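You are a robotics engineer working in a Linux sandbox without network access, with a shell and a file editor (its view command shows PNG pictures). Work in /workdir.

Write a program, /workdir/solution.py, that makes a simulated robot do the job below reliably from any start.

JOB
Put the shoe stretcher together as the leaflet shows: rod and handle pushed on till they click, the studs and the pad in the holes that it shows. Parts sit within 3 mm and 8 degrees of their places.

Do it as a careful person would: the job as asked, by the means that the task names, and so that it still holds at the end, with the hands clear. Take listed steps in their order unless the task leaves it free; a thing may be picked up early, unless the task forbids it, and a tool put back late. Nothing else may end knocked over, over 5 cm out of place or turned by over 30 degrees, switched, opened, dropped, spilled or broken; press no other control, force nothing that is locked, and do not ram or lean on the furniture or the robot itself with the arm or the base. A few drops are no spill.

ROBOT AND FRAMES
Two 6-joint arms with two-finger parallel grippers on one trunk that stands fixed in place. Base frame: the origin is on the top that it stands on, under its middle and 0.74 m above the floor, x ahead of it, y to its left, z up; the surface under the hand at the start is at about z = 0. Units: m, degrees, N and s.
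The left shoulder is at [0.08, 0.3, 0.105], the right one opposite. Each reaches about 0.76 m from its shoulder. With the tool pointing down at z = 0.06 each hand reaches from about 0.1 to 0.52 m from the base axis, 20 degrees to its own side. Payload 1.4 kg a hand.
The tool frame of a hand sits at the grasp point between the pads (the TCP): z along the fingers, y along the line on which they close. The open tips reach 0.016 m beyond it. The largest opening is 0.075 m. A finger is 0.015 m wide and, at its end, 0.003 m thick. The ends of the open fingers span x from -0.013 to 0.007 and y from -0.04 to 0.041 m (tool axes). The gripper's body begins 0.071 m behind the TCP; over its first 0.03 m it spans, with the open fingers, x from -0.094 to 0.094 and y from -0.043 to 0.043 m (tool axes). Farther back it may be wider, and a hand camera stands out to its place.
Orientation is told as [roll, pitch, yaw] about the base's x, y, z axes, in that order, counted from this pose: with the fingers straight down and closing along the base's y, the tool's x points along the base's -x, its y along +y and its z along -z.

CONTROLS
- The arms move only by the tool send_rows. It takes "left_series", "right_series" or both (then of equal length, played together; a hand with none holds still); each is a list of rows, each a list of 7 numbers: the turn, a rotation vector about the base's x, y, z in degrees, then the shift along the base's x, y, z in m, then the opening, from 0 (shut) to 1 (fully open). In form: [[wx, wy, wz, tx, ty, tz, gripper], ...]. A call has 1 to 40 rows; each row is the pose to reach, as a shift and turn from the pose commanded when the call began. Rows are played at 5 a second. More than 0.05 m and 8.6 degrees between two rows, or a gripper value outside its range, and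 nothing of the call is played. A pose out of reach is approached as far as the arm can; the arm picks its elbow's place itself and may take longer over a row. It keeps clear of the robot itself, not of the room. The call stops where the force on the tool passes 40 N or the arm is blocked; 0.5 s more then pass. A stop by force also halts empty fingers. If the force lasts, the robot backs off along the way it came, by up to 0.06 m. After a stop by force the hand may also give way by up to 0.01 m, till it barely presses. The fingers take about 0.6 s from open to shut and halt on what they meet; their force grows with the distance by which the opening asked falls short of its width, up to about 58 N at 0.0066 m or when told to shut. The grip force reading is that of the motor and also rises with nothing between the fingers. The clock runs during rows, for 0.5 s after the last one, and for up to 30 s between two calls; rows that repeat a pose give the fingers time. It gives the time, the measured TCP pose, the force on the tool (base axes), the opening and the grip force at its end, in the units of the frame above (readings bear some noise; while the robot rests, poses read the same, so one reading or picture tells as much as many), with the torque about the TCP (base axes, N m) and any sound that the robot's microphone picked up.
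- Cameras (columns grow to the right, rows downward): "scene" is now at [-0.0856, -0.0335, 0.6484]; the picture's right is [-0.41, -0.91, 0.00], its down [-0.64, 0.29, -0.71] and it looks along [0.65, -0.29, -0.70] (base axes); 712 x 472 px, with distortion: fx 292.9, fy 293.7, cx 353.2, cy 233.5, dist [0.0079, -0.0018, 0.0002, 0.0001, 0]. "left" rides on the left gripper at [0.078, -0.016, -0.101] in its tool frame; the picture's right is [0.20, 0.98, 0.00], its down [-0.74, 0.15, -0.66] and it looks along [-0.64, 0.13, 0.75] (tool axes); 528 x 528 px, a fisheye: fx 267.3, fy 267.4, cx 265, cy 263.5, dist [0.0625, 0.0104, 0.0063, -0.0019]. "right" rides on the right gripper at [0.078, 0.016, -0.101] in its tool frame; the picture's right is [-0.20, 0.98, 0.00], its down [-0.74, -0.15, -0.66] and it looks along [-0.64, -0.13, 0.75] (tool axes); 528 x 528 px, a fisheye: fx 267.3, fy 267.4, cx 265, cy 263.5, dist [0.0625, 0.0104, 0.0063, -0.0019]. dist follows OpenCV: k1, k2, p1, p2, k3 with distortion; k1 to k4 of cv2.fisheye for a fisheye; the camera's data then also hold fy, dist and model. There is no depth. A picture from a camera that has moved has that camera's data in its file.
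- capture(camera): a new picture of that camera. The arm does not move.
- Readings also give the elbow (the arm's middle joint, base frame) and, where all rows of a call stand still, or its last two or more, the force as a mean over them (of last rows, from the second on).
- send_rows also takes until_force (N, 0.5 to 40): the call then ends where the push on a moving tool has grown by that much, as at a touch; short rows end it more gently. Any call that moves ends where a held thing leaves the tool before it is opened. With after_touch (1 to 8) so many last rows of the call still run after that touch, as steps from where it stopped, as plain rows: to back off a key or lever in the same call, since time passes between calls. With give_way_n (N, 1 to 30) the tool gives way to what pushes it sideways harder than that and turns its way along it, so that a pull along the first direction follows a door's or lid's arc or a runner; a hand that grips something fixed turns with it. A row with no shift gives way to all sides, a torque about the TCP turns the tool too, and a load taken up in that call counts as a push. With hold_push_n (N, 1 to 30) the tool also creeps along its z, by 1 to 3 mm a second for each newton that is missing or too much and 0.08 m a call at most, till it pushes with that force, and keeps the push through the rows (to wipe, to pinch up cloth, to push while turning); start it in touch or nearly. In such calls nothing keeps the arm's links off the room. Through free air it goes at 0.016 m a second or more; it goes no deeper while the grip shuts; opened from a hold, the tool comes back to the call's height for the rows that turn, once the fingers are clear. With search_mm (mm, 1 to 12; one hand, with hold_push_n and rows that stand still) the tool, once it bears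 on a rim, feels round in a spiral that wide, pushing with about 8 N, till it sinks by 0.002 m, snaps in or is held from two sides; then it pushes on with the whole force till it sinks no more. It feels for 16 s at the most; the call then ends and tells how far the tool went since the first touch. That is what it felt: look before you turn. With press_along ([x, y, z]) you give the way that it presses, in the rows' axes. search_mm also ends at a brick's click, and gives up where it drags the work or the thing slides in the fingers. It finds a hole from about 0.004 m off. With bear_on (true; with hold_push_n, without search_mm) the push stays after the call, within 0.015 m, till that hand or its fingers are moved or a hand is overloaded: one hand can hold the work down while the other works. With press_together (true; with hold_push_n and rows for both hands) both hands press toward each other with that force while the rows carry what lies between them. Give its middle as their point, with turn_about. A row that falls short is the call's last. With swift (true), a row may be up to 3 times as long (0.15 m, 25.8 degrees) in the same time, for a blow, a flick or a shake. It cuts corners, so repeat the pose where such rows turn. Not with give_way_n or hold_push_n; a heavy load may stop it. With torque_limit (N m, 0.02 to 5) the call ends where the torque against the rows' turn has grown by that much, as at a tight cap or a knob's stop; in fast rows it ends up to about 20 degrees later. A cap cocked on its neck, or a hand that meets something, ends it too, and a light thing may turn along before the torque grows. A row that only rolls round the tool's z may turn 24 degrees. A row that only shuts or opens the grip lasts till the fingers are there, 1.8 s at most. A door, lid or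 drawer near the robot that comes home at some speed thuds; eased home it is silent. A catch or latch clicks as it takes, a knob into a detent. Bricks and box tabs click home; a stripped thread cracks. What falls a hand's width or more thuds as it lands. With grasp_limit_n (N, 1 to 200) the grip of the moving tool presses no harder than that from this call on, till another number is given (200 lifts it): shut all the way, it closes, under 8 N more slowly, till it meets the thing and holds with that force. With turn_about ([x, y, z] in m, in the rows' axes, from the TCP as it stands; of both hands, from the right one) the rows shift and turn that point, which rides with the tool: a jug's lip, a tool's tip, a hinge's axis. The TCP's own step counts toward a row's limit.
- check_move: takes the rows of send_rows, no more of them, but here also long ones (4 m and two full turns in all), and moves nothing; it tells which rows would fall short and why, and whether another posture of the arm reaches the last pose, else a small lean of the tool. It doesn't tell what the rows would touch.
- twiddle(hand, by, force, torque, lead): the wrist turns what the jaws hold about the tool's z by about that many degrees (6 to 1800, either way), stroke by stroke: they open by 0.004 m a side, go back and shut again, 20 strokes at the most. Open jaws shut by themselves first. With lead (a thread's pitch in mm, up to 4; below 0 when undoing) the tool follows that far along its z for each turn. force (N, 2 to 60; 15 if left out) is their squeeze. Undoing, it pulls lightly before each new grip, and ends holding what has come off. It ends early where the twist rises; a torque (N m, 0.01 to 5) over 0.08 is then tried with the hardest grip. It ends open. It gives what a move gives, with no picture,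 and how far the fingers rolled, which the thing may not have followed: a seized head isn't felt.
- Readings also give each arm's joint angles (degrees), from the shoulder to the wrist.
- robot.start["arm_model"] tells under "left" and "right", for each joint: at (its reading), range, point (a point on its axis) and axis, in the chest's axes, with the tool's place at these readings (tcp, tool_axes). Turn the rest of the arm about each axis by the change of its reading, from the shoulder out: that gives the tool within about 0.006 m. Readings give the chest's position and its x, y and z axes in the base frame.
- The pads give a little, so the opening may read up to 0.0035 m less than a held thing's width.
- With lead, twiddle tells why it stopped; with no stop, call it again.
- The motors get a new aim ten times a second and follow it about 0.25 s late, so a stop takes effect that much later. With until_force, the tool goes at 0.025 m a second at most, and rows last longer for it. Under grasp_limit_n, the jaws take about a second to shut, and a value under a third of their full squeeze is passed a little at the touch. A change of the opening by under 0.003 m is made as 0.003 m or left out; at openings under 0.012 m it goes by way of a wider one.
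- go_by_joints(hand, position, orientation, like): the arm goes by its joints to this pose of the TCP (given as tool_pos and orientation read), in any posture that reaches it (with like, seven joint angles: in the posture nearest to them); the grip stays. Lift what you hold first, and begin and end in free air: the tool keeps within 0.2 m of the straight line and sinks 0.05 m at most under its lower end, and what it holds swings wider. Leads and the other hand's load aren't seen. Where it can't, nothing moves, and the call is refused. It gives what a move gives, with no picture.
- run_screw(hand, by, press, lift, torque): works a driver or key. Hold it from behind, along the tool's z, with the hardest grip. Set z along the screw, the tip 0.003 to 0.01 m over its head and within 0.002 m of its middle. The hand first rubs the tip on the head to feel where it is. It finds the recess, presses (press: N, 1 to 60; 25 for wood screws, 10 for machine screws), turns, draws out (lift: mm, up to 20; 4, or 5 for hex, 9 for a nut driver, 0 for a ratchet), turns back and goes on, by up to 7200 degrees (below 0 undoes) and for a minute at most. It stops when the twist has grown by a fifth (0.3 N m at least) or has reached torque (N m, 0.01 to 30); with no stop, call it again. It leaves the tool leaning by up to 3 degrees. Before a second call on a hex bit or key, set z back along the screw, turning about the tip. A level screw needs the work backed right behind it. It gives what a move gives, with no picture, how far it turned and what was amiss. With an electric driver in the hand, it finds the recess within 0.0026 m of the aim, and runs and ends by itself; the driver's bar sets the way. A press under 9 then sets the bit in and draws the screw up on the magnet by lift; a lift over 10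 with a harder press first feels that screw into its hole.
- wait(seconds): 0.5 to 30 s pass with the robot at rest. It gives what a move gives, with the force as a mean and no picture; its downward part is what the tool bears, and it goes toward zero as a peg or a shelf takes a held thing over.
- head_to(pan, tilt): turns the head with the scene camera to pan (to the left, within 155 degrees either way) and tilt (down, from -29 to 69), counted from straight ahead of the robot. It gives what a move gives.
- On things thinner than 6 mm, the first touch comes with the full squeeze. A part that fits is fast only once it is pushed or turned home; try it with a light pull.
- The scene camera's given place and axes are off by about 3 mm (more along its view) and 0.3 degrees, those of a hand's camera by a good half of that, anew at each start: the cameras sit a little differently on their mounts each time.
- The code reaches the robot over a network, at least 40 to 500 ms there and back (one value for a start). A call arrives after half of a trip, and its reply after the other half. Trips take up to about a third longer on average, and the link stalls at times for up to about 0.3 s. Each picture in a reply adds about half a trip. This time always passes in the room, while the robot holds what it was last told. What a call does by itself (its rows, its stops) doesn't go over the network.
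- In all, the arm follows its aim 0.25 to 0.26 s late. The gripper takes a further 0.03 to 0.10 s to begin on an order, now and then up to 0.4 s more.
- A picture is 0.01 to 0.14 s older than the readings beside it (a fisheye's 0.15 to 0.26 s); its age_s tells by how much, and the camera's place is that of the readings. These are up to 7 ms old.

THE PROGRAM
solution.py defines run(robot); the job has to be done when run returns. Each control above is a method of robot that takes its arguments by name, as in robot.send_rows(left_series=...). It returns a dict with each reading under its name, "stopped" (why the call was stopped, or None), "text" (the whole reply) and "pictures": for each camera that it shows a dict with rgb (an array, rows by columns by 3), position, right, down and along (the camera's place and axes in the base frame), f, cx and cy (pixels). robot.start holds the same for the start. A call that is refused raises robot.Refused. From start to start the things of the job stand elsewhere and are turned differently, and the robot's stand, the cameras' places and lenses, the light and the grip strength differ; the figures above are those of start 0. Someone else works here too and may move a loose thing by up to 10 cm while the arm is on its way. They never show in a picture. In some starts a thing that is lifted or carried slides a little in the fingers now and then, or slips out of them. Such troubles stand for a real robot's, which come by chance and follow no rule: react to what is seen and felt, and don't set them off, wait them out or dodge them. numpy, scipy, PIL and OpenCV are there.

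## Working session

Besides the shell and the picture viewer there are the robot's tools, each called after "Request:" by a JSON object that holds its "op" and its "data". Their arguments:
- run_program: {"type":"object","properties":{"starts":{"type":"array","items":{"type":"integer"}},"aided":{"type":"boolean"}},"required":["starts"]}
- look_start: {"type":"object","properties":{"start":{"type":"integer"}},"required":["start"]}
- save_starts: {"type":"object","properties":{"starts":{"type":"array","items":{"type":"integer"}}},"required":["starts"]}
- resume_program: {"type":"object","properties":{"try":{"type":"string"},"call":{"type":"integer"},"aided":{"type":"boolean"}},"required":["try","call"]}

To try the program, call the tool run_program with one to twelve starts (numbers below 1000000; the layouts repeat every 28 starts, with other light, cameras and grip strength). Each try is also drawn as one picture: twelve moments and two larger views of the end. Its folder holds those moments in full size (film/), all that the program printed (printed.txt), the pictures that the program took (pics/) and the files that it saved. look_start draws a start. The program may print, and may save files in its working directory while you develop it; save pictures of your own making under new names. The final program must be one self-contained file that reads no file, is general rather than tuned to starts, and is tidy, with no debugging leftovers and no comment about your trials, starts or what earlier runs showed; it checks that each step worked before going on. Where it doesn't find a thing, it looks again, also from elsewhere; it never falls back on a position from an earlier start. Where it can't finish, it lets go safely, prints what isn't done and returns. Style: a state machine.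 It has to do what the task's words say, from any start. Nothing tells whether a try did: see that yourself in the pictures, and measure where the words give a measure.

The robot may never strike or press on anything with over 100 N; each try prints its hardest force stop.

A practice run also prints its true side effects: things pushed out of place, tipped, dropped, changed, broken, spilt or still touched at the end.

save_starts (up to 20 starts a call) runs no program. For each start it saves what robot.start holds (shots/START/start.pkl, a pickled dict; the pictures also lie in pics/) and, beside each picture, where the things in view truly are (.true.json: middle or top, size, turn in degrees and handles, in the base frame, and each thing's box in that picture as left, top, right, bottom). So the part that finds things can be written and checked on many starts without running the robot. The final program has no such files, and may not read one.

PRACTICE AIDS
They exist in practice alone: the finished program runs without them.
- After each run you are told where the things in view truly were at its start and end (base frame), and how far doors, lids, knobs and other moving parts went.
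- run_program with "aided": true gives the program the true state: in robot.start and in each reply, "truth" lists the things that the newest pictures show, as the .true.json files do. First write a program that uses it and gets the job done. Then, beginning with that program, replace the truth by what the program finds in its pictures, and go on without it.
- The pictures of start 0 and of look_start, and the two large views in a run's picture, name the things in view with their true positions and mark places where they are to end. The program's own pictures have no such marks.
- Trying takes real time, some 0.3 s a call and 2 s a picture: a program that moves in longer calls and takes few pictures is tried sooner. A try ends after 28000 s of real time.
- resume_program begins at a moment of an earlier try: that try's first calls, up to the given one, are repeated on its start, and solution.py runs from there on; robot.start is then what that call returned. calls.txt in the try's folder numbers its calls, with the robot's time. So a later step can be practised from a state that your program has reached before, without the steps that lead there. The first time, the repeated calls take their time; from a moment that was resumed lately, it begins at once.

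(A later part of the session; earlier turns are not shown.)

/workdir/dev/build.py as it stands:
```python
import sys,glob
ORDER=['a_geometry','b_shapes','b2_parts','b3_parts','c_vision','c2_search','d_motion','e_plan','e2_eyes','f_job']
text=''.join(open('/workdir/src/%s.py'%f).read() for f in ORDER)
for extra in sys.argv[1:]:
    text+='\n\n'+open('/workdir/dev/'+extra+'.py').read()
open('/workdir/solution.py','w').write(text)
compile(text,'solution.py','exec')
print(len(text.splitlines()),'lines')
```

```bash
cd /workdir; cut -c1-250 runs/020_start6/printed.txt | head -130
```

```text
SURVEY None [call 0, 0 s, clock 0]
  look 1 [2] s board 0.64/171 LOST['heel'] 
  look 2 [4] r  LOST['heel'] 
  look 3 [8] l handle 0.57/14 stud2 0.78/23 LOST['heel'] 
CHOOSE None [call 10, 23 s, clock 28]
FIND rod [call 10, 23 s, clock 28]
  BADlook 4 [11] s  LOST['heel'] | rod err[ 1.6 -3.5 -0.4] toe err[ 1.6 -3.   0. ]
  look 5 [13] r board 0.78/162 LOST['heel'] | rod err[ 1.5 -3.7 -0.4] toe err[ 1.6 -3.1  0. ]
  search heel False  6 [13] r board 0.78/162 LOST['heel'] | rod err[ 1.5 -3.7 -0.4] toe err[ 1.6 -3.1  0. ]
  look 7 [15] r leaflet 0.59/58 LOST['heel'] | rod err[ 1.3 -3.5 -0.4] toe err[ 1.5 -2.7  0. ]
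  search heel False  8 [15] r leaflet 0.59/58 LOST['heel'] | rod err[ 1.3 -3.5 -0.4] toe err[ 1.5 -2.7  0. ]
  look 9 [17] r board 0.80/154 LOST['heel'] | rod err[ 1.5 -3.7 -0.4] toe err[ 1.7 -2.9  0. ]
  search heel False  10 [17] r board 0.80/154 LOST['heel'] | rod err[ 1.5 -3.7 -0.4] toe err[ 1.7 -2.9  0. ]
  look 11 [19] r  LOST['heel'] | rod err[ 1.5 -3.4 -0.4] toe err[ 1.6 -2.7  0. ]
  search heel False  12 [19] r  LOST['heel'] | rod err[ 1.5 -3.4 -0.4] toe err[ 1.6 -2.7  0. ]
  look 13 [21] r rod 0.85/80 LOST['heel'] | rod err[ 1.2 -3.3 -0.3] toe err[ 1.6 -2.7  0. ]
  search heel False  14 [21] r rod 0.85/80 LOST['heel'] | rod err[ 1.2 -3.3 -0.3] toe err[ 1.6 -2.7  0. ]
  look 15 [23] r leaflet 0.49/41 rod 0.84/119 stud3 0.68/25 LOST['heel'] | rod err[ 1.5 -3.3 -0.3] toe err[ 1.8 -2.6  0. ]
  search heel False  16 [23] r leaflet 0.49/41 rod 0.84/119 stud3 0.68/25 LOST['heel'] | rod err[ 1.5 -3.3 -0.3] toe err[ 1.8 -2.6  0. ]
  look 17 [26] l rod 0.91/33 stud3 0.75/20 LOST['heel'] | rod err[ 1.3 -3.4 -0.2] toe err[ 1.5 -2.8  0. ]
  search heel False  18 [26] l rod 0.91/33 stud3 0.75/20 LOST['heel'] | rod err[ 1.3 -3.4 -0.2] toe err[ 1.5 -2.8  0. ]
  look 19 [28] r rod 0.94/67 LOST['heel'] | rod err[ 1.2 -3.4 -0.1] toe err[ 1.5 -2.8  0. ]
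  search heel False  20 [28] r rod 0.94/67 LOST['heel'] | rod err[ 1.2 -3.4 -0.1] toe err[ 1.5 -2.8  0. ]
  BADlook 21 [30] l  LOST['heel'] | rod err[ 1.2 -3.4 -0.1] toe err[ 1.5 -2.8  0. ]
  search heel False  22 [30] l  LOST['heel'] | rod err[ 1.2 -3.4 -0.1] toe err[ 1.5 -2.8  0. ]
  look 23 [32] r board 0.66/181 LOST['heel'] | rod err[ 1.2 -3.3 -0.1] toe err[ 1.6 -2.7  0. ]
  search heel False  24 [32] r board 0.66/181 LOST['heel'] | rod err[ 1.2 -3.3 -0.1] toe err[ 1.6 -2.7  0. ]
  look 25 [34] r  LOST['heel'] | rod err[ 1.2 -3.3 -0.1] toe err[ 1.5 -2.7  0. ]
  search heel False  26 [34] r  LOST['heel'] | rod err[ 1.2 -3.3 -0.1] toe err[ 1.5 -2.7  0. ]
  TROUBLE the heel is nowhere to be seen
RECOVER rod [call 38, 112 s, clock 120]
CHOOSE rod [call 38, 112 s, clock 120]
FIND rod [call 38, 112 s, clock 120]
  BADlook 27 [39] s  LOST['heel'] | rod err[ 1.2 -3.3 -0.1] toe err[ 1.5 -2.7  0. ]
  look 28 [41] r board 0.79/164 rack 0.00/16 LOST['heel'] | rod err[ 1.2 -3.4 -0.1] toe err[ 1.5 -2.7  0. ]
  search heel False  29 [41] r board 0.79/164 rack 0.00/16 LOST['heel'] | rod err[ 1.2 -3.4 -0.1] toe err[ 1.5 -2.7  0. ]
  look 30 [43] r  LOST['heel'] | rod err[ 1.1 -3.4 -0.1] toe err[ 1.5 -2.8  0. ]
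  search heel True err[ 2.3 -3.6 -0.8] 31 [43] r   | rod err[ 1.2 -3.4 -0.1] toe err[ 1.5 -2.8  0. ]
CHOOSE rod [call 43, 127 s, clock 133]
PLAN rod [call 43, 127 s, clock 133]
   plan cost 0.3
      right c 0.0 g 0.0 [85.  0.  0.] tilt 0 q [ -3  15 107  58  -1  43] at [-85.8 -98.8] yaw -0
      right c 0.3 g 0.0 [85.  0.  0.] tilt 15 q [ 8 26 94 49 -9 54] at [-88.8  40.4] yaw 0
MAKE_ROOM rod [call 43, 127 s, clock 133]
  look 32 [48] l leaflet 0.63/35 heel 0.77/35 rod 0.83/35 stud3 0.75/16  | rod err[-0.  -3.4 -0.3] toe err[ 0.1 -3.   0. ] miss[ -43.8 -282.3 -183.5]
  look 33 [50] l leaflet 0.16/32 rod 0.92/25  | rod err[ 0.1 -3.4 -0.3] toe err[ 0.1 -3.   0. ] miss[ -43.9 -282.4 -183.4]
  look 34 [52] l leaflet 0.09/32 rod 0.84/25  | rod err[ 0.1 -3.4 -0.4] toe err[ 0.1 -3.1  0. ] miss[ -43.9 -282.5 -183.3]
  look 35 [54] l toe 0.62/118 rod 0.89/18  | rod err[ 0.  -3.3 -0.4] toe err[ 0.2 -2.9  0. ] miss[ -43.9 -282.5 -183.2]
  look 36 [57] l toe 0.71/129 rod 0.61/31  | rod err[ 0.  -3.3 -0.3] toe err[ 0.4 -3.1  0. ] miss[ -44.1 -282.5 -183.2]
TAKE rod [call 57, 154 s, clock 170]
  look 37 [60] r rod 0.92/102  | rod err[ 0.1 -3.3 -0.4] toe err[ 0.3 -3.1  0. ] miss[ -0.2  -2.  -62.2]
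  look 38 [62] r toe 0.76/58 rod 0.88/114 spacer 0.79/19  | rod err[ 0.2 -3.3 -0.4] toe err[ 0.3 -3.1  0. ] miss[  2.3  -0.3 -34.9]
  look 39 [64] r rod 0.90/128  | rod err[ 0.2 -3.3 -0.5] toe err[ 0.3 -3.   0. ] miss[ -1.6   0.2 -18.6]
  look 40 [66] r rod 0.76/143  | rod err[ 0.2 -3.3 -0.5] toe err[ 0.2 -3.   0. ] miss[-0.1  1.1  1.7]
  look 41 [68] r rod 0.82/142  | rod err[ 0.2 -3.3 -0.5] toe err[ 0.2 -3.   0. ] miss[-0.7 -0.1  0.3]
  look 42 [71] r rod 0.94/105  | rod err[ 0.3 -3.1 -0.6] toe err[ 0.2 -3.   0. ]
   closed 6.8 for 8.0
LINE_UP rod [call 71, 180 s, clock 201]
  look 43 [74] r rod 0.90/105  | rod err[ 0.9 -2.6 -0.5] toe err[ 0.1 -3.   0. ] off[39.4 -0.6 18.8] tilt[0.1 0.5] toe@[-68.1  40.3] 0.0
  look 44 [76] r toe 0.74/99 rod 0.85/105  | rod err[ 0.6 -2.7 -0.1] toe err[ 0. -3.  0.] off[30.  -1.4 -2. ] tilt[-0.  -0.1] toe@[-68.2  40.4] 0.1
   exert l 8deg [-7.  -1.  -5.2] F [ 0.6 -0.8 11.3]
  look 45 [79] r toe 0.68/76 rod 0.84/105  | rod err[ 0.5 -2.8 -0.8] toe err[ 0. -3.  0.] off[23.5 -1.2  0.4] tilt[ 0.2 -0.1] toe@[-68.2  40.5] 0.1
  look 46 [81] r toe 0.68/76 rod 0.86/104  | rod err[ 0.6 -2.7 -0.1] toe err[-0. -3.  0.] off[23.6  0.4  1.1] tilt[ 0.1 -0.1] toe@[-68.2  40.5] 0.1
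  look 47 [83] r toe 0.66/76 rod 0.86/105  | rod err[ 1.1 -2.4  0.1] toe err[-0. -3.  0.] off[24.8  0.3 -0.9] tilt[-0.2 -0.1] toe@[-68.2  40.5] 0.1
  look 48 [85] r toe 0.70/76 rod 0.90/105  | rod err[ 0.1 -2.4 -0.8] toe err[-0.  -2.9  0. ] off[23.9 -0.2 -0.6] tilt[ 0.2 -0.2] toe@[-68.2  40.5] 0.1
ENGAGE rod [call 85, 237 s, clock 238]
  look 49 [87] r toe 0.72/68 rod 0.84/98  | rod err[-0.3 -2.2 -0.5] toe err[-1. -3.  0.] off[15.9 -0.  -0.7] tilt[-1.   0.2] toe@[-69.2  41.3] 0.8
SEAT rod [call 87, 249 s, clock 243]
  look 50 [89] r toe 0.77/79 rod 0.76/126  | rod err[ 0.4 -2.3 -0.7] toe err[-0.8 -3.3  0. ] off[ 1.6  0.6 -1.2] tilt[-1.   0.4] toe@[-69.6  41.4] 1.6
   exert r 2deg [-5.3 -2.2 -0.4] F [ 2.5 -0.3 -1.7] l 4deg [0.7 1.6 0.4] F [-2.1 -0.3  8.7]
   exert r 5deg [-2.2 -0.7 -0.3] F [ 4.5  1.1 -1.8] l 3deg [ 0.5 -0.5  0.7] F [-4.2  0.1  9.4]
   exert r 7deg [-1.6 -0.1 -0.1] F [ 6.7 -0.2 -2. ] l 2deg [0.7 1.6 0.2] F [-7.6  0.3  7.8]
   exert r 10deg [-1.2  0.1 -0.1] F [10.9  1.7  0.2] l 4deg [0.4 0.9 0.2] F [-10.6   0.1   8.6]
   exert r 12deg [-0.9 -0.  -0.1] F [11.7  0.6 -1.3] l 6deg [0.2 0.3 0.1] F [-11.3   1.4   8.7]
   exert r 15deg [-1.4 -0.4  0.5] F [14.1  0.6 -0.2] l 8deg [ 0.3  0.3 -0.1] F [-14.2   1.8  10.4]
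   [96] send_rows !! heard: snap
   exert r 17deg [-2.8 -0.5  0.8] F [15.6  0.3 -0.2] l 9deg [0.5 0.6 0.1] F [-16.1   2.2  15.3]
   exert l 0deg [-0.8 -3.4  1.2] F [-3.4  1.6 -0.3] r 0deg [10.3  0.4  0.8] F [-0.7 -1.2 -1.1]
  look 51 [98] r rod 0.87/119  | rod err[ 1.2 -2.8 -0.5] toe err[ 0.  -3.6  0. ] off[ 0.2 -0.8  1.8] tilt[ 0.2 -1. ] toe@[-73.9  39.9] 0.2
LET_GO rod [call 98, 294 s, clock 263]
CHECK rod [call 100, 302 s, clock 268]
  look 52 [101] r rod 0.92/86  | rod err[-0.3 -3.1 -0.1] toe err[ 0.2 -3.4  0. ] off[-0.1 -0.  -0. ] tilt[-0.1 -0.1] toe@[-73.7  39.6] -0.2
CHOOSE rod [call 101, 304 s, clock 268]
PLAN spacer [call 101, 304 s, clock 268]
   plan cost 0.3
      right c 0.3 g 0.0 [19.8  0.   0. ] tilt 10 q [-13  29  84  58   5  33] at [116.3 -98.6] yaw 0
      right c 0.1 g 0.0 [19.8  0.   0. ] tilt 10 q [21 27 89 60  9 67] at [-67.8  39.5] yaw -0
MAKE_ROOM spacer [call 101, 304 s, clock 268]
TAKE spacer [call 101, 304 s, clock 268]
  look 53 [104] r spacer 0.89/36  | spacer err[ 0.2 -3.4 -0.1] toe err[ 0.2 -3.4  0. ] miss[ -0.3   3.7 -62.1]
   [105] send_rows !! stopped in row 9 (left hand): the held thing left the tool; the commanded pose is now the measured one
  look 54 [107] r spacer 0.95/41  | spacer err[ 0.3 -3.4 -0.1] toe err[-0.5 -2.7  0. ] miss[  0.9  -0.3 -35.2]
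  look 55 [109] r spacer 0.89/45  | spacer err[ 0.3 -3.4 -0.1] toe err[-0.4 -2.7  0. ] miss[ -0.2  -0.5 -17.5]
  look 56 [111] r spacer 0.90/49  | spacer err[ 0.3 -3.5 -0.1] toe err[-0.4 -2.7  0. ] miss[0.1 1.4 0.3]
  look 57 [114] r spacer 0.98/60  | spacer err[ 0.3 -2.9  0.6] toe err[-0.4 -2.7  0. ]
   closed 22.8 for 23.6
LINE_UP spacer [call 114, 354 s, clock 295]
  look 58 [116] r spacer 0.98/59  | spacer err[ 0.4 -3.2  0.1] toe err[-1.1 -2.8  0. ] off[132.9  -0.1  19.9] tilt[0.3 0.5] toe@[-74.2  39.4] -0.2
  look 59 [118] r spacer 1.00/34  | spacer err[-0.  -2.8 -0. ] toe err[-1.1 -2.7  0. ] off[125.5  -1.1  -1.9] tilt[ 0.2 -0.3] toe@[-74.2  39.4] -0.3
   exert l 7deg [-3.6 -2.1 -2.7] F [-1.  -0.   8.5]
  look 60 [121] r spacer 0.97/35  | spacer err[-0.4 -3.2  0.7] toe err[-1.2 -2.6  0. ] off[119.5   0.   -1.3] tilt[-0.2 -0. ] toe@[-74.3  39.5] -0.3
  look 61 [123] r spacer 1.00/44  | spacer err[-0.2 -3.2 -0.1] toe err[-1.2 -2.6  0. ] off[120.4   2.    1.8] tilt[0.4 0.2] toe@[-74.3  39.4] -0.3
  look 62 [125] r spacer 1.00/42  | spacer err[ 0.1 -3.3 -0.1] toe err[-1.2 -2.6  0. ] off[120.1  -0.3   1.9] tilt[ 0.3 -0.2] toe@[-74.3  39.5] -0.3
  look 63 [127] r spacer 0.97/38  | spacer err[-0.3 -2.7  0.8] toe err[-1.2 -2.6  0. ] off[121.1  -1.1   0.7] tilt[-0.1  0.3] toe@[-74.4  39.5] -0.3
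  look 64 [129] r spacer 0.97/37  | spacer err[-0.5 -2.2 -0. ] toe err[-1.3 -2.6  0. ] off[120.2   0.2   1. ] tilt[-0.3  0.1] toe@[-74.4  39.5] -0.3
ENGAGE spacer [call 129, 423 s, clock 328]
  look 65 [131] r spacer 1.00/36  | spacer err[-1.1 -2.9  0.3] toe err[-0.6 -3.2  0. ] off[110.5   0.    0.3] tilt[-0.2 -0. ] toe@[-74.4  39.6] -0.3
SEAT spacer [call 131, 435 s, clock 333]
  look 66 [133] r toe 0.27/30 spacer 0.97/37  | spacer err[-1.3 -2.9 -0.6] toe err[-1.9 -3.   0. ] off[74.7 -0.8 -0.5] tilt[-0.3 -0.1] toe@[-75.7  39.9] -0.2
  look 67 [135] r spacer 0.97/35  | spacer err[-0.8 -2.6 -0.1] toe err[-1.9 -2.8  0. ] off[35.6  0.2 -0.2] tilt[0. 0.] toe@[-75.7  40.2] -0.1
  look 68 [137] r spacer 1.00/19  | spacer err[-1.9 -2.7 -0.2] toe err[-2.5 -2.4  0. ] off[ 1.3 -0.4 -0.2] tilt[-0.2  0.2] toe@[-76.4  40.5] -0.2
   exert r 3deg [-2.7 -0.4  0.1] F [ 1.9  0.9 -1.2] l 4deg [0.7 0.3 0.2] F [-1.8  0.2 10.9]
   exert r 6deg [-1.4 -0.6  0.1] F [4.7 0.9 0.5] l 3deg [0.9 1.9 0.3] F [-5.9  0.1  9.2]
   exert l 0deg [0.9 0.3 1.7] F [-0.1 -0.4 -0.5] r 0deg [ 3.5  0.8 -0.3] F [-0.6 -1.6 -0.7]
  look 69 [141] r spacer 0.89/19  | spacer err[-1.6 -2.4 -0.4] toe err[-1.4 -2.6  0. ] off[ 1.2 -0.6 -0.4] tilt[-0.1  0.1] toe@[-76.7  40.3] -0.2
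LET_GO spacer [call 141, 500 s, clock 362]
CHECK spacer [call 143, 508 s, clock 368]
  look 70 [144] r spacer 0.83/54  | spacer err[-2.7 -3.   1. ] toe err[-1.6 -2.9  0. ] off[ 1. -0. -0.] tilt[ 0. -0.] toe@[-76.9  39.8] -0.2
CHOOSE spacer [call 144, 510 s, clock 368]
PLAN heel [call 144, 510 s, clock 368]
   plan cost 2.4
      right c 1.9 g 0.0 [20.  0.  2.] tilt 31 q [-2 59 37 54 -6 -9] at [210.1  71.8] yaw 54
      right c 0.5 g 0.0 [20.  0.  2.] tilt 30 q [24 23 95 50 27 67] at [-31.   39.6] yaw -0
MAKE_ROOM heel [call 144, 510 s, clock 368]
TAKE heel [call 144, 510 s, clock 368]
  look 71 [147] r heel 0.95/125  | heel err[ 0.8 -3.3 -0.6] toe err[-1.6 -2.9  0. ] off[241.1  33.3  -0.9] tilt[46.6  0.6] toe@[-76.9  39.8] -0.2
  look 72 [149] r heel 0.91/141  | heel err[ 0.8 -3.3 -0.6] toe err[-1.6 -3.   0. ] off[241.   33.3  -0.8] tilt[46.6  0.5] toe@[-76.8  39.9] -0.2
  look 73 [151] r heel 0.79/157  | heel err[ 0.8 -3.3 -0.6] toe err[-2.3 -2.3  0. ] off[241.   33.4  -0.8] tilt[46.5  0.5] toe@[-76.9  39.9] -0.2
  look 74 [153] r leaflet 0.33/40 heel 0.84/112  | heel err[ 0.8 -3.3 -0.5] toe err[-2.2 -2.3  0. ] off[241.   33.4  -0.8] tilt[46.5  0.5] toe@[-76.8  39.9] -0.2
  look 75 [155] r leaflet 0.28/40 heel 0.85/113  | heel err[ 0.8 -3.3 -0.5] toe err[-2.2 -2.3  0. ] off[240.9  33.3  -0.7] tilt[46.5  0.5] toe@[-76.8  39.9] -0.2
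```

```bash
cd /workdir && cut -c1-250 runs/020_start6/printed.txt | sed -n 131,235p
```

```text
  look 76 [158] r heel 0.86/121  | heel err[ 0.8 -2.9  0. ] toe err[-2.2 -2.3  0. ]
   closed 51.3 for 52.0
LINE_UP heel [call 158, 549 s, clock 398]
  look 77 [160] r heel 0.85/117  | heel err[-2.3 -2.1  0.3] toe err[-2.2 -2.2  0. ] off[89.1 -3.3  9.8] tilt[ 0.9 -0.9] toe@[-76.8  40. ] -0.3
  look 78 [162] r heel 0.82/108 rod 0.78/78  | heel err[-2.1 -2.4  1.4] toe err[-1.3 -2.2  0. ] off[85.5 -0.2  2.1] tilt[-0.1  0.6] toe@[-76.   39.9] -0.3
   exert l 7deg [-2.2 -1.5 -2.3] F [ 0.8 -1.2 11.3]
  look 79 [165] r heel 0.83/108 rod 0.72/76  | heel err[-2.1 -2.4  1.7] toe err[-1.5 -2.1  0. ] off[83.5 -0.8  2.3] tilt[-0.2  0.8] toe@[-76.1  40. ] -0.3
  look 80 [167] r board 0.75/113 heel 0.82/108 rod 0.79/75  | heel err[-2.5 -2.3  1.7] toe err[-1.5 -2.   0. ] off[83.2 -0.8  2.3] tilt[-0.   0.8] toe@[-76.1  40.1] -0.4
  look 81 [169] r board 0.73/116 heel 0.82/108 rod 0.77/75  | heel err[-2.7 -2.   1.7] toe err[-0.8 -2.6  0. ] off[83.  -0.6  2.3] tilt[0.  0.8] toe@[-76.1  40.2] -0.4
  look 82 [171] r board 0.73/121 heel 0.81/107 rod 0.78/74  | heel err[-2.5 -2.3  1.8] toe err[-1.4 -3.2  0. ] off[82.4 -0.1  2.6] tilt[0.1 0.5] toe@[-76.1  40.2] -0.4
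  look 83 [173] r board 0.75/118 rack 0.20/12 heel 0.82/107 rod 0.73/74  | heel err[-2.8 -2.1  1.9] toe err[-1.5 -3.2  0. ] off[82.1  0.1  2.6] tilt[-0.1  0.6] toe@[-76.1  40.3] -0.4
ENGAGE heel [call 173, 655 s, clock 441]
  look 84 [175] r board 0.79/135 heel 0.82/107 rod 0.67/116 handle 0.00/11  | heel err[-3.4 -1.9  1.9] toe err[-1.5 -2.2  0. ] off[73.8  1.5  2.5] tilt[0.  0.7] toe@[-76.9  40.5] -0.5
LINE_UP heel [call 175, 671 s, clock 449]
  look 85 [177] r board 0.75/141 heel 0.84/107 rod 0.73/63  | heel err[-2.7 -2.9  2.3] toe err[-1.9 -3.   0. ] off[74.9  0.8  3.7] tilt[ 0.5 -0.8] toe@[-76.6  40.5] -0.4
  look 86 [179] r board 0.74/144 rack 0.24/10 heel 0.83/109 rod 0.71/63  | heel err[-2.4 -3.   1.9] toe err[-1.9 -2.9  0. ] off[75.8  1.4  3.1] tilt[ 0.5 -0.5] toe@[-76.6  40.5] -0.4
  look 87 [181] r board 0.74/146 rack 0.18/10 heel 0.84/108 rod 0.71/69  | heel err[-3.  -3.   2.1] toe err[-2. -3.  0.] off[77.5  2.1  3.3] tilt[ 0.4 -0.4] toe@[-76.7  40.5] -0.4
  look 88 [183] r board 0.74/145 rack 0.21/11 heel 0.85/106 rod 0.70/70  | heel err[-3.3 -2.2  2. ] toe err[-2.1 -2.9  0. ] off[78.   2.3  3.1] tilt[ 0.1 -0.2] toe@[-76.8  40.5] -0.4
  look 89 [185] r board 0.74/145 rack 0.18/10 heel 0.85/107 rod 0.70/71  | heel err[-3.1 -2.7  1.9] toe err[-2.1 -2.9  0. ] off[78.9  2.5  2.9] tilt[ 0.2 -0. ] toe@[-76.8  40.5] -0.4
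ENGAGE heel [call 185, 744 s, clock 482]
  look 90 [187] r board 0.68/127 heel 0.83/106 rod 0.71/69 handle 0.00/11  | heel err[-5.  -2.4  1.5] toe err[-4.  -2.7  0. ] off[78.9  2.9  2. ] tilt[-0.8  1.1] toe@[-78.7  40.8] -0.4
LINE_UP heel [call 187, 762 s, clock 490]
  look 91 [189] r board 0.74/146 heel 0.84/106 rod 0.73/71  | heel err[-4.3 -2.9  1.5] toe err[-3.6 -2.6  0. ] off[79.2  2.1  2.3] tilt[0.2 0.4] toe@[-78.2  40.8] -0.4
  look 92 [191] r board 0.73/146 heel 0.85/107 rod 0.73/71  | heel err[-4.7 -2.1  1.7] toe err[-3.6 -2.5  0. ] off[79.6  2.4  2.6] tilt[0.1 0.2] toe@[-78.3  40.8] -0.5
  look 93 [193] r board 0.73/146 heel 0.84/107 rod 0.76/71  | heel err[-4.4 -2.1  1.5] toe err[-3.6 -2.4  0. ] off[79.8  2.3  2.3] tilt[0.3 0.4] toe@[-78.3  40.8] -0.5
  look 94 [195] r board 0.72/148 heel 0.85/107 rod 0.75/72  | heel err[-4.7 -2.9  1.7] toe err[-3.7 -2.5  0. ] off[80.3  2.4  2.6] tilt[0.1 0.3] toe@[-78.4  40.8] -0.5
  look 95 [197] r board 0.73/148 heel 0.86/107 rod 0.71/72  | heel err[-5.  -2.1  1.7] toe err[-3.7 -2.4  0. ] off[80.7  2.5  2.5] tilt[0.2 0.3] toe@[-78.4  40.8] -0.5
ENGAGE heel [call 197, 842 s, clock 527]
  look 96 [199] r board 0.68/121 heel 0.83/106 rod 0.77/70 handle 0.00/11  | heel err[-5.8 -2.3  1.3] toe err[-4.5 -2.7  0. ] off[80.7  2.6  1.5] tilt[-0.7  1.6] toe@[-79.2  40.7] -0.4
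LINE_UP heel [call 199, 859 s, clock 536]
  look 97 [201] r board 0.68/147 heel 0.85/106 rod 0.74/72 handle 0.00/10  | heel err[-5.  -2.5  1.3] toe err[-4.1 -2.6  0. ] off[81.1  2.1  2.1] tilt[-0.1  0.6] toe@[-78.8  40.7] -0.5
  look 98 [203] r board 0.70/146 rack 0.29/10 heel 0.86/107 rod 0.77/73 handle 0.00/10  | heel err[-4.8 -2.4  1.3] toe err[-4.2 -2.5  0. ] off[81.4  2.3  2. ] tilt[-0.   0.5] toe@[-78.9  40.8] -0.5
  look 99 [205] r board 0.71/147 heel 0.87/106 rod 0.76/74 handle 0.00/10  | heel err[-5.3 -3.2  1.5] toe err[-4.2 -2.5  0. ] off[81.7  2.2  2.3] tilt[0.  0.3] toe@[-78.9  40.8] -0.5
  look 100 [207] r board 0.65/147 heel 0.87/107 rod 0.72/74 handle 0.00/10  | heel err[-5.6 -2.4  1.3] toe err[-5.  -1.7  0. ] off[82.1  2.4  2.1] tilt[-0.1  0.6] toe@[-79.   40.8] -0.6
  look 101 [209] r board 0.63/138 heel 0.86/107 rod 0.77/74 handle 0.00/10  | heel err[-5.4 -2.5  1.3] toe err[-5.  -1.6  0. ] off[82.3  2.3  1.9] tilt[0.  0.8] toe@[-79.   40.9] -0.6
ENGAGE heel [call 209, 936 s, clock 573]
  look 102 [211] r board 0.65/123 leaflet 0.74/50 heel 0.84/106 rod 0.74/74 handle 0.00/12  | heel err[-7.2 -2.2  1.1] toe err[-6.9 -1.7  0. ] off[82.3  2.   1.3] tilt[-1.1  1.7] toe@[-80.8  41.2] -0.3
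LINE_UP heel [call 211, 952 s, clock 581]
  look 103 [213] r board 0.63/145 heel 0.86/107 rod 0.76/76  | heel err[-5.  -2.6  1.2] toe err[-6.8 -1.6  0. ] off[84.6  1.5  1.9] tilt[-0.   0.7] toe@[-80.8  41.1] -0.4
  look 104 [215] r board 0.66/131 heel 0.87/106 rod 0.77/74 handle 0.00/11  | heel err[-6.4 -2.8  1.4] toe err[-6.1 -1.3  0. ] off[82.4  1.6  1.9] tilt[-0.1  1. ] toe@[-80.1  41.2] -0.6
  look 105 [217] r board 0.64/143 heel 0.84/108 rod 0.74/74 handle 0.00/10  | heel err[-6.7 -2.2  1.4] toe err[-6.  -1.2  0. ] off[82.7  1.6  2.1] tilt[-0.1  0.8] toe@[-80.   41.3] -0.6
  look 106 [219] r board 0.63/140 heel 0.87/106 rod 0.76/74 handle 0.00/10  | heel err[-6.6 -2.4  1.3] toe err[-6.  -1.1  0. ] off[82.8  1.4  2. ] tilt[-0.   0.8] toe@[-80.   41.3] -0.7
  look 107 [221] r board 0.62/145 heel 0.85/107 rod 0.72/75 handle 0.00/10  | heel err[-6.3 -2.6  1.5] toe err[-6. -1.  0.] off[83.   1.3  2.2] tilt[-0.1  0.6] toe@[-79.9  41.3] -0.7
ENGAGE heel [call 221, 1030 s, clock 621]
  look 108 [223] r board 0.66/122 leaflet 0.66/50 heel 0.87/107 rod 0.76/74 handle 0.00/13  | heel err[-8.  -1.3  1.3] toe err[-8.1 -0.7  0. ] off[82.8  1.4  1.5] tilt[-0.9  1.7] toe@[-82.1  41.9] -0.6
LINE_UP heel [call 223, 1047 s, clock 630]
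  look 109 [225] r board 0.62/141 heel 0.87/107 rod 0.70/74 handle 0.00/11  | heel err[-7.4 -1.9  1. ] toe err[-7.4 -0.5  0. ] off[82.7  1.   1.5] tilt[-0.2  0.9] toe@[-81.4  41.9] -0.7
  look 110 [227] r board 0.68/145 heel 0.87/107 rod 0.76/75 handle 0.00/12  | heel err[-7.2 -2.   1.1] toe err[-7.3 -0.4  0. ] off[82.8  1.2  1.8] tilt[-0.3  0.6] toe@[-81.3  41.8] -0.8
  look 111 [229] r board 0.72/145 heel 0.88/108 rod 0.73/75 handle 0.00/10  | heel err[-7.  -2.3  1.3] toe err[-7.1 -0.5  0. ] off[82.8  0.9  2. ] tilt[0.  0.4] toe@[-81.1  41.7] -0.8
  look 112 [231] r board 0.67/145 heel 0.89/106 rod 0.74/74 handle 0.00/12  | heel err[-7.3 -2.5  1.4] toe err[-7.2 -0.6  0. ] off[82.6  0.9  2.1] tilt[-0.2  0.6] toe@[-81.2  41.6] -0.8
ENGAGE heel [call 231, 1110 s, clock 662]
  look 113 [233] r board 0.67/130 heel 0.88/106 rod 0.66/68 handle 0.00/14  | heel err[-8.2 -2.4  1.1] toe err[-7.6 -0.3  0. ] off[77.9 -0.5  1.5] tilt[-0.7  1.3] toe@[-81.6  41.9] -0.8
LINE_UP heel [call 233, 1128 s, clock 671]
  look 114 [235] r board 0.72/145 heel 0.90/107 rod 0.72/69 handle 0.00/13  | heel err[-7.6 -2.6  1.1] toe err[-7.2 -0.4  0. ] off[78.  -0.8  2.1] tilt[0.1 0.1] toe@[-81.1  41.8] -0.9
  look 115 [237] r board 0.72/145 heel 0.91/106 rod 0.73/70 handle 0.00/14  | heel err[-7.2 -2.7  1. ] toe err[-7.  -0.6  0. ] off[78.3 -0.8  2.1] tilt[-0.  -0.1] toe@[-80.9  41.7] -0.9
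  look 116 [239] r board 0.72/145 heel 0.89/108 rod 0.73/70 handle 0.00/12  | heel err[-7.2 -2.7  1.1] toe err[-6.9 -0.6  0. ] off[78.2 -0.8  2.1] tilt[ 0.2 -0. ] toe@[-80.9  41.6] -0.9
  look 117 [241] r board 0.72/146 heel 0.88/107 rod 0.71/70 handle 0.00/13  | heel err[-6.9 -2.6  1.1] toe err[-6.9 -0.8  0. ] off[78.5 -0.7  2. ] tilt[0.1 0. ] toe@[-80.8  41.5] -0.8
  look 118 [243] r board 0.72/146 heel 0.89/107 rod 0.73/70 handle 0.00/12  | heel err[-6.7 -2.5  1. ] toe err[-6.9 -0.8  0. ] off[78.7 -0.6  2. ] tilt[0.2 0. ] toe@[-80.9  41.4] -0.8
ENGAGE heel [call 243, 1207 s, clock 708]
  look 119 [245] r board 0.61/141 heel 0.89/106 rod 0.67/69 handle 0.00/13  | heel err[-9.  -1.8  0.9] toe err[-8.4 -0.6  0. ] off[78.6 -0.6  1.4] tilt[-0.3  1. ] toe@[-82.4  41.7] -0.8
LINE_UP heel [call 245, 1223 s, clock 717]
  look 120 [247] r board 0.72/143 heel 0.90/107 rod 0.72/71 handle 0.00/14  | heel err[-8.3 -2.7  1.8] toe err[-7.7 -0.7  0. ] off[79.2 -0.6  1.7] tilt[-0.2  0.3] toe@[-81.6  41.5] -0.8
  look 121 [249] r board 0.72/144 heel 0.91/106 rod 0.69/71 handle 0.00/13  | heel err[-8.1 -2.6  1.1] toe err[-7.6 -0.7  0. ] off[79.4 -0.5  2.2] tilt[ 0.  -0.1] toe@[-81.5  41.5] -0.9
  look 122 [251] r board 0.72/144 heel 0.85/107 rod 0.75/71 handle 0.00/13  | heel err[-7.9 -2.4  2.1] toe err[-7.5 -0.9  0. ] off[79.5 -0.1  2. ] tilt[-0.1  0.1] toe@[-81.5  41.3] -0.9
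  look 123 [253] r board 0.72/146 heel 0.90/105 rod 0.66/71 handle 0.00/13  | heel err[-8.4 -3.   2.1] toe err[-7.4 -1.   0. ] off[79.7  0.1  2.1] tilt[-0.2 -0. ] toe@[-81.4  41.2] -0.8
  look 124 [255] r board 0.71/146 heel 0.92/106 rod 0.73/71 handle 0.00/12  | heel err[-8.1 -3.1  2. ] toe err[-7.4 -1.1  0. ] off[79.8 -0.2  1.9] tilt[0.1 0.1] toe@[-81.4  41.2] -0.8
ENGAGE heel [call 255, 1299 s, clock 755]
  look 125 [257] r board 0.61/145 heel 0.88/107 rod 0.77/71 handle 0.00/13  | heel err[-10.   -2.5   1.8] toe err[-9.1 -1.   0. ] off[79.7 -0.1  1.3] tilt[-0.4  0.9] toe@[-83.1  41.5] -0.6
LINE_UP heel [call 257, 1316 s, clock 763]
  look 126 [259] r board 0.72/148 heel 0.89/107 rod 0.71/73 spacer 0.55/12 handle 0.00/11  | heel err[-7.  -3.5  1.7] toe err[-9.1 -1.1  0. ] off[81.9 -0.5  1.5] tilt[0.5 0.5] toe@[-83.   41.3] -0.7
  look 127 [261] r board 0.61/147 heel 0.91/106 rod 0.77/73 spacer 0.57/13 handle 0.00/12  | heel err[-6.8 -3.1  1.7] toe err[-9.  -1.1  0. ] off[82.1  0.1  1.3] tilt[0.3 0.8] toe@[-83.   41.3] -0.7
  look 128 [263] r board 0.71/147 heel 0.88/107 rod 0.71/72 handle 0.00/12  | heel err[-8.6 -2.6  2. ] toe err[-8.2 -1.   0. ] off[80.2  0.1  1.7] tilt[0.2 0.5] toe@[-82.2  41.3] -0.8
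  look 129 [265] r board 0.71/146 heel 0.90/105 rod 0.72/72 handle 0.00/12  | heel err[-8.8 -3.4  1. ] toe err[-8.1 -1.1  0. ] off[80.6  0.1  1.8] tilt[0.2 0.4] toe@[-82.   41.2] -0.8
  look 130 [267] r board 0.68/147 heel 0.90/106 rod 0.72/72 handle 0.00/12  | heel err[-8.6 -3.4  1. ] toe err[-8.  -1.1  0. ] off[80.7  0.2  1.8] tilt[0.2 0.6] toe@[-82.   41.2] -0.8
ENGAGE heel [call 267, 1393 s, clock 802]
  look 131 [269] r board 0.61/137 leaflet 0.69/49 heel 0.87/107 rod 0.74/72 handle 0.00/13  | heel err[-11.   -2.    1.1] toe err[-10.   -0.8   0. ] off[80.9  0.4  1.5] tilt[-0.7  1.3] toe@[-83.9  41.7] -0.7
LINE_UP heel [call 269, 1411 s, clock 811]
  look 132 [271] r board 0.69/147 heel 0.90/106 rod 0.71/75 spacer 0.50/11 handle 0.00/12  | heel err[-7.7 -2.9  1.9] toe err[-9.9 -1.   0. ] off[83.4  0.1  1.6] tilt[-0.   0.6] toe@[-83.8  41.4] -0.7
  look 133 [273] r board 0.71/147 heel 0.88/105 rod 0.73/75 handle 0.00/12  | heel err[-7.3 -2.9  1.1] toe err[-9.8 -1.1  0. ] off[83.8  0.5  1.9] tilt[-0.4  0.4] toe@[-83.8  41.3] -0.7
  look 134 [275] r board 0.69/147 heel 0.92/106 rod 0.75/73 handle 0.00/12  | heel err[-9. -3.  1.] toe err[-9. -1.  0.] off[81.3  0.4  1.7] tilt[-0.   0.6] toe@[-83.   41.4] -0.8
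  look 135 [277] r board 0.71/147 heel 0.91/105 rod 0.75/73 handle 0.00/12  | heel err[-10.   -3.1   1.9] toe err[-8.8 -1.   0. ] off[81.5  0.5  1.7] tilt[-0.2  0.5] toe@[-82.7  41.3] -0.8
  look 136 [279] r board 0.71/148 heel 0.90/106 rod 0.71/73 handle 0.00/12  | heel err[-9.9 -3.4  2. ] toe err[-8.7 -1.1  0. ] off[81.6  0.2  1.8] tilt[0.1 0.4] toe@[-82.7  41.2] -0.8
ENGAGE heel [call 279, 1492 s, clock 850]
  look 137 [281] r board 0.65/130 heel 0.86/106 rod 0.72/72 handle 0.00/13  | heel err[-10.6  -2.9   1.4] toe err[-10.1  -0.7   0. ] off[81.5  0.2  1.8] tilt[-0.9  1.3] toe@[-84.   41.6] -0.8
LINE_UP heel [call 281, 1510 s, clock 859]
  look 138 [283] r board 0.63/147 heel 0.88/106 rod 0.76/72 handle 0.00/13  | heel err[-9.3 -3.1  1.5] toe err[-9.2 -0.6  0. ] off[81.2  0.6  1.1] tilt[-0.1  0.8] toe@[-83.2  41.5] -0.9
  look 139 [285] r board 0.68/146 heel 0.87/106 rod 0.75/72 handle 0.00/12  | heel err[-9.4 -2.9  1.7] toe err[-9.2 -0.7  0. ] off[81.1  0.9  1.3] tilt[0.1 0.7] toe@[-83.1  41.4] -1.0
  look 140 [287] r board 0.71/146 heel 0.88/106 rod 0.75/73 handle 0.00/13  | heel err[-9.6 -3.5  1.5] toe err[-8.9 -0.7  0. ] off[81.3  1.2  1.3] tilt[-0.1  0.6] toe@[-82.9  41.4] -0.9
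  look 141 [289] r board 0.71/147 heel 0.89/106 rod 0.74/73 handle 0.00/12  | heel err[-9.2 -3.4  1.6] toe err[-8.8 -0.8  0. ] off[81.6  1.3  1.4] tilt[-0.   0.4] toe@[-82.8  41.3] -0.9
  look 142 [291] r board 0.72/146 heel 0.88/105 rod 0.77/73 handle 0.00/12  | heel err[-8.9 -3.2  1.8] toe err[-8.7 -0.8  0. ] off[81.8  1.5  1.6] tilt[-0.1  0.4] toe@[-82.7  41.3] -0.9
ENGAGE heel [call 291, 1592 s, clock 898]
  look 143 [293] r board 0.64/132 heel 0.85/105 rod 0.71/72 handle 0.00/13  | heel err[-10.8  -2.8   1.1] toe err[-10.2  -0.9   0. ] off[81.4  1.5  1.4] tilt[-0.6  1.3] toe@[-84.1  41.4] -0.8
  TROUBLE the heel doesn't go on
RECOVER heel [call 293, 1610 s, clock 907]
   exert l 0deg [3.  1.5 2.9] F [-0.9  0.3 -0. ]
LINE_UP heel [call 294, 1619 s, clock 914]
   exert l 7deg [-2.5 -0.8 -2.8] F [ 0.3 -0.6  9.7]
  look 144 [297] r board 0.62/145 heel 0.88/106 rod 0.72/72 handle 0.00/12  | heel err[-9.7 -3.5  1.6] toe err[-10.2  -1.5   0. ] off[81.1  1.4  1.1] tilt[0.  0.8] toe@[-83.5  41.4] -0.8
  look 145 [299] r board 0.72/148 heel 0.86/106 rod 0.79/73 handle 0.00/12  | heel err[-9.9 -4.   1.7] toe err[-10.   -1.6   0. ] off[81.3  1.8  1.5] tilt[-0.   0.5] toe@[-83.3  41.3] -0.9
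  look 146 [301] r board 0.71/147 heel 0.89/106 rod 0.73/73 handle 0.00/12  | heel err[-9.7 -4.   1.9] toe err[-9.9 -1.7  0. ] off[81.4  1.8  1.7] tilt[0.1 0.4] toe@[-83.2  41.2] -0.9
  look 147 [303] r board 0.72/148 heel 0.88/105 rod 0.74/73 handle 0.00/12  | heel err[-9.6 -3.8  1.9] toe err[-9.9 -1.7  0. ] off[81.5  2.2  1.8] tilt[0.1 0.3] toe@[-83.1  41.2] -0.9
  look 148 [305] r board 0.72/148 heel 0.87/106 rod 0.73/73 handle 0.00/11  | heel err[-9.5 -3.6  1.9] toe err[-9.8 -1.8  0. ] off[81.6  2.4  1.8] tilt[0.1 0.4] toe@[-83.1  41.1] -0.9
ENGAGE heel [call 305, 1696 s, clock 951]
  look 149 [307] r board 0.60/144 heel 0.85/106 rod 0.74/72 handle 0.00/12  | heel err[-10.7  -3.7   1.4] toe err[-10.8  -1.6   0. ] off[81.4  2.4  1.9] tilt[-0.4  1.1] toe@[-84.1  41.3] -0.9
LINE_UP heel [call 307, 1713 s, clock 960]
```

```bash
cd /workdir; ls; wc -l src/*.py dev/hooks.py dev/build.py; ls runs | tail -5
```

```text
dev
pics
runs
shots
solution.py
src
src_v1
start0
v
   194 src/a_geometry.py
   108 src/b2_parts.py
    85 src/b3_parts.py
    75 src/b_shapes.py
   102 src/c2_search.py
   462 src/c_vision.py
   242 src/d_motion.py
   130 src/e2_eyes.py
   215 src/e_plan.py
   405 src/f_job.py
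   132 dev/hooks.py
     8 dev/build.py
  2158 total
016_start6
017_start6
018_start6
019_start6
020_start6
```

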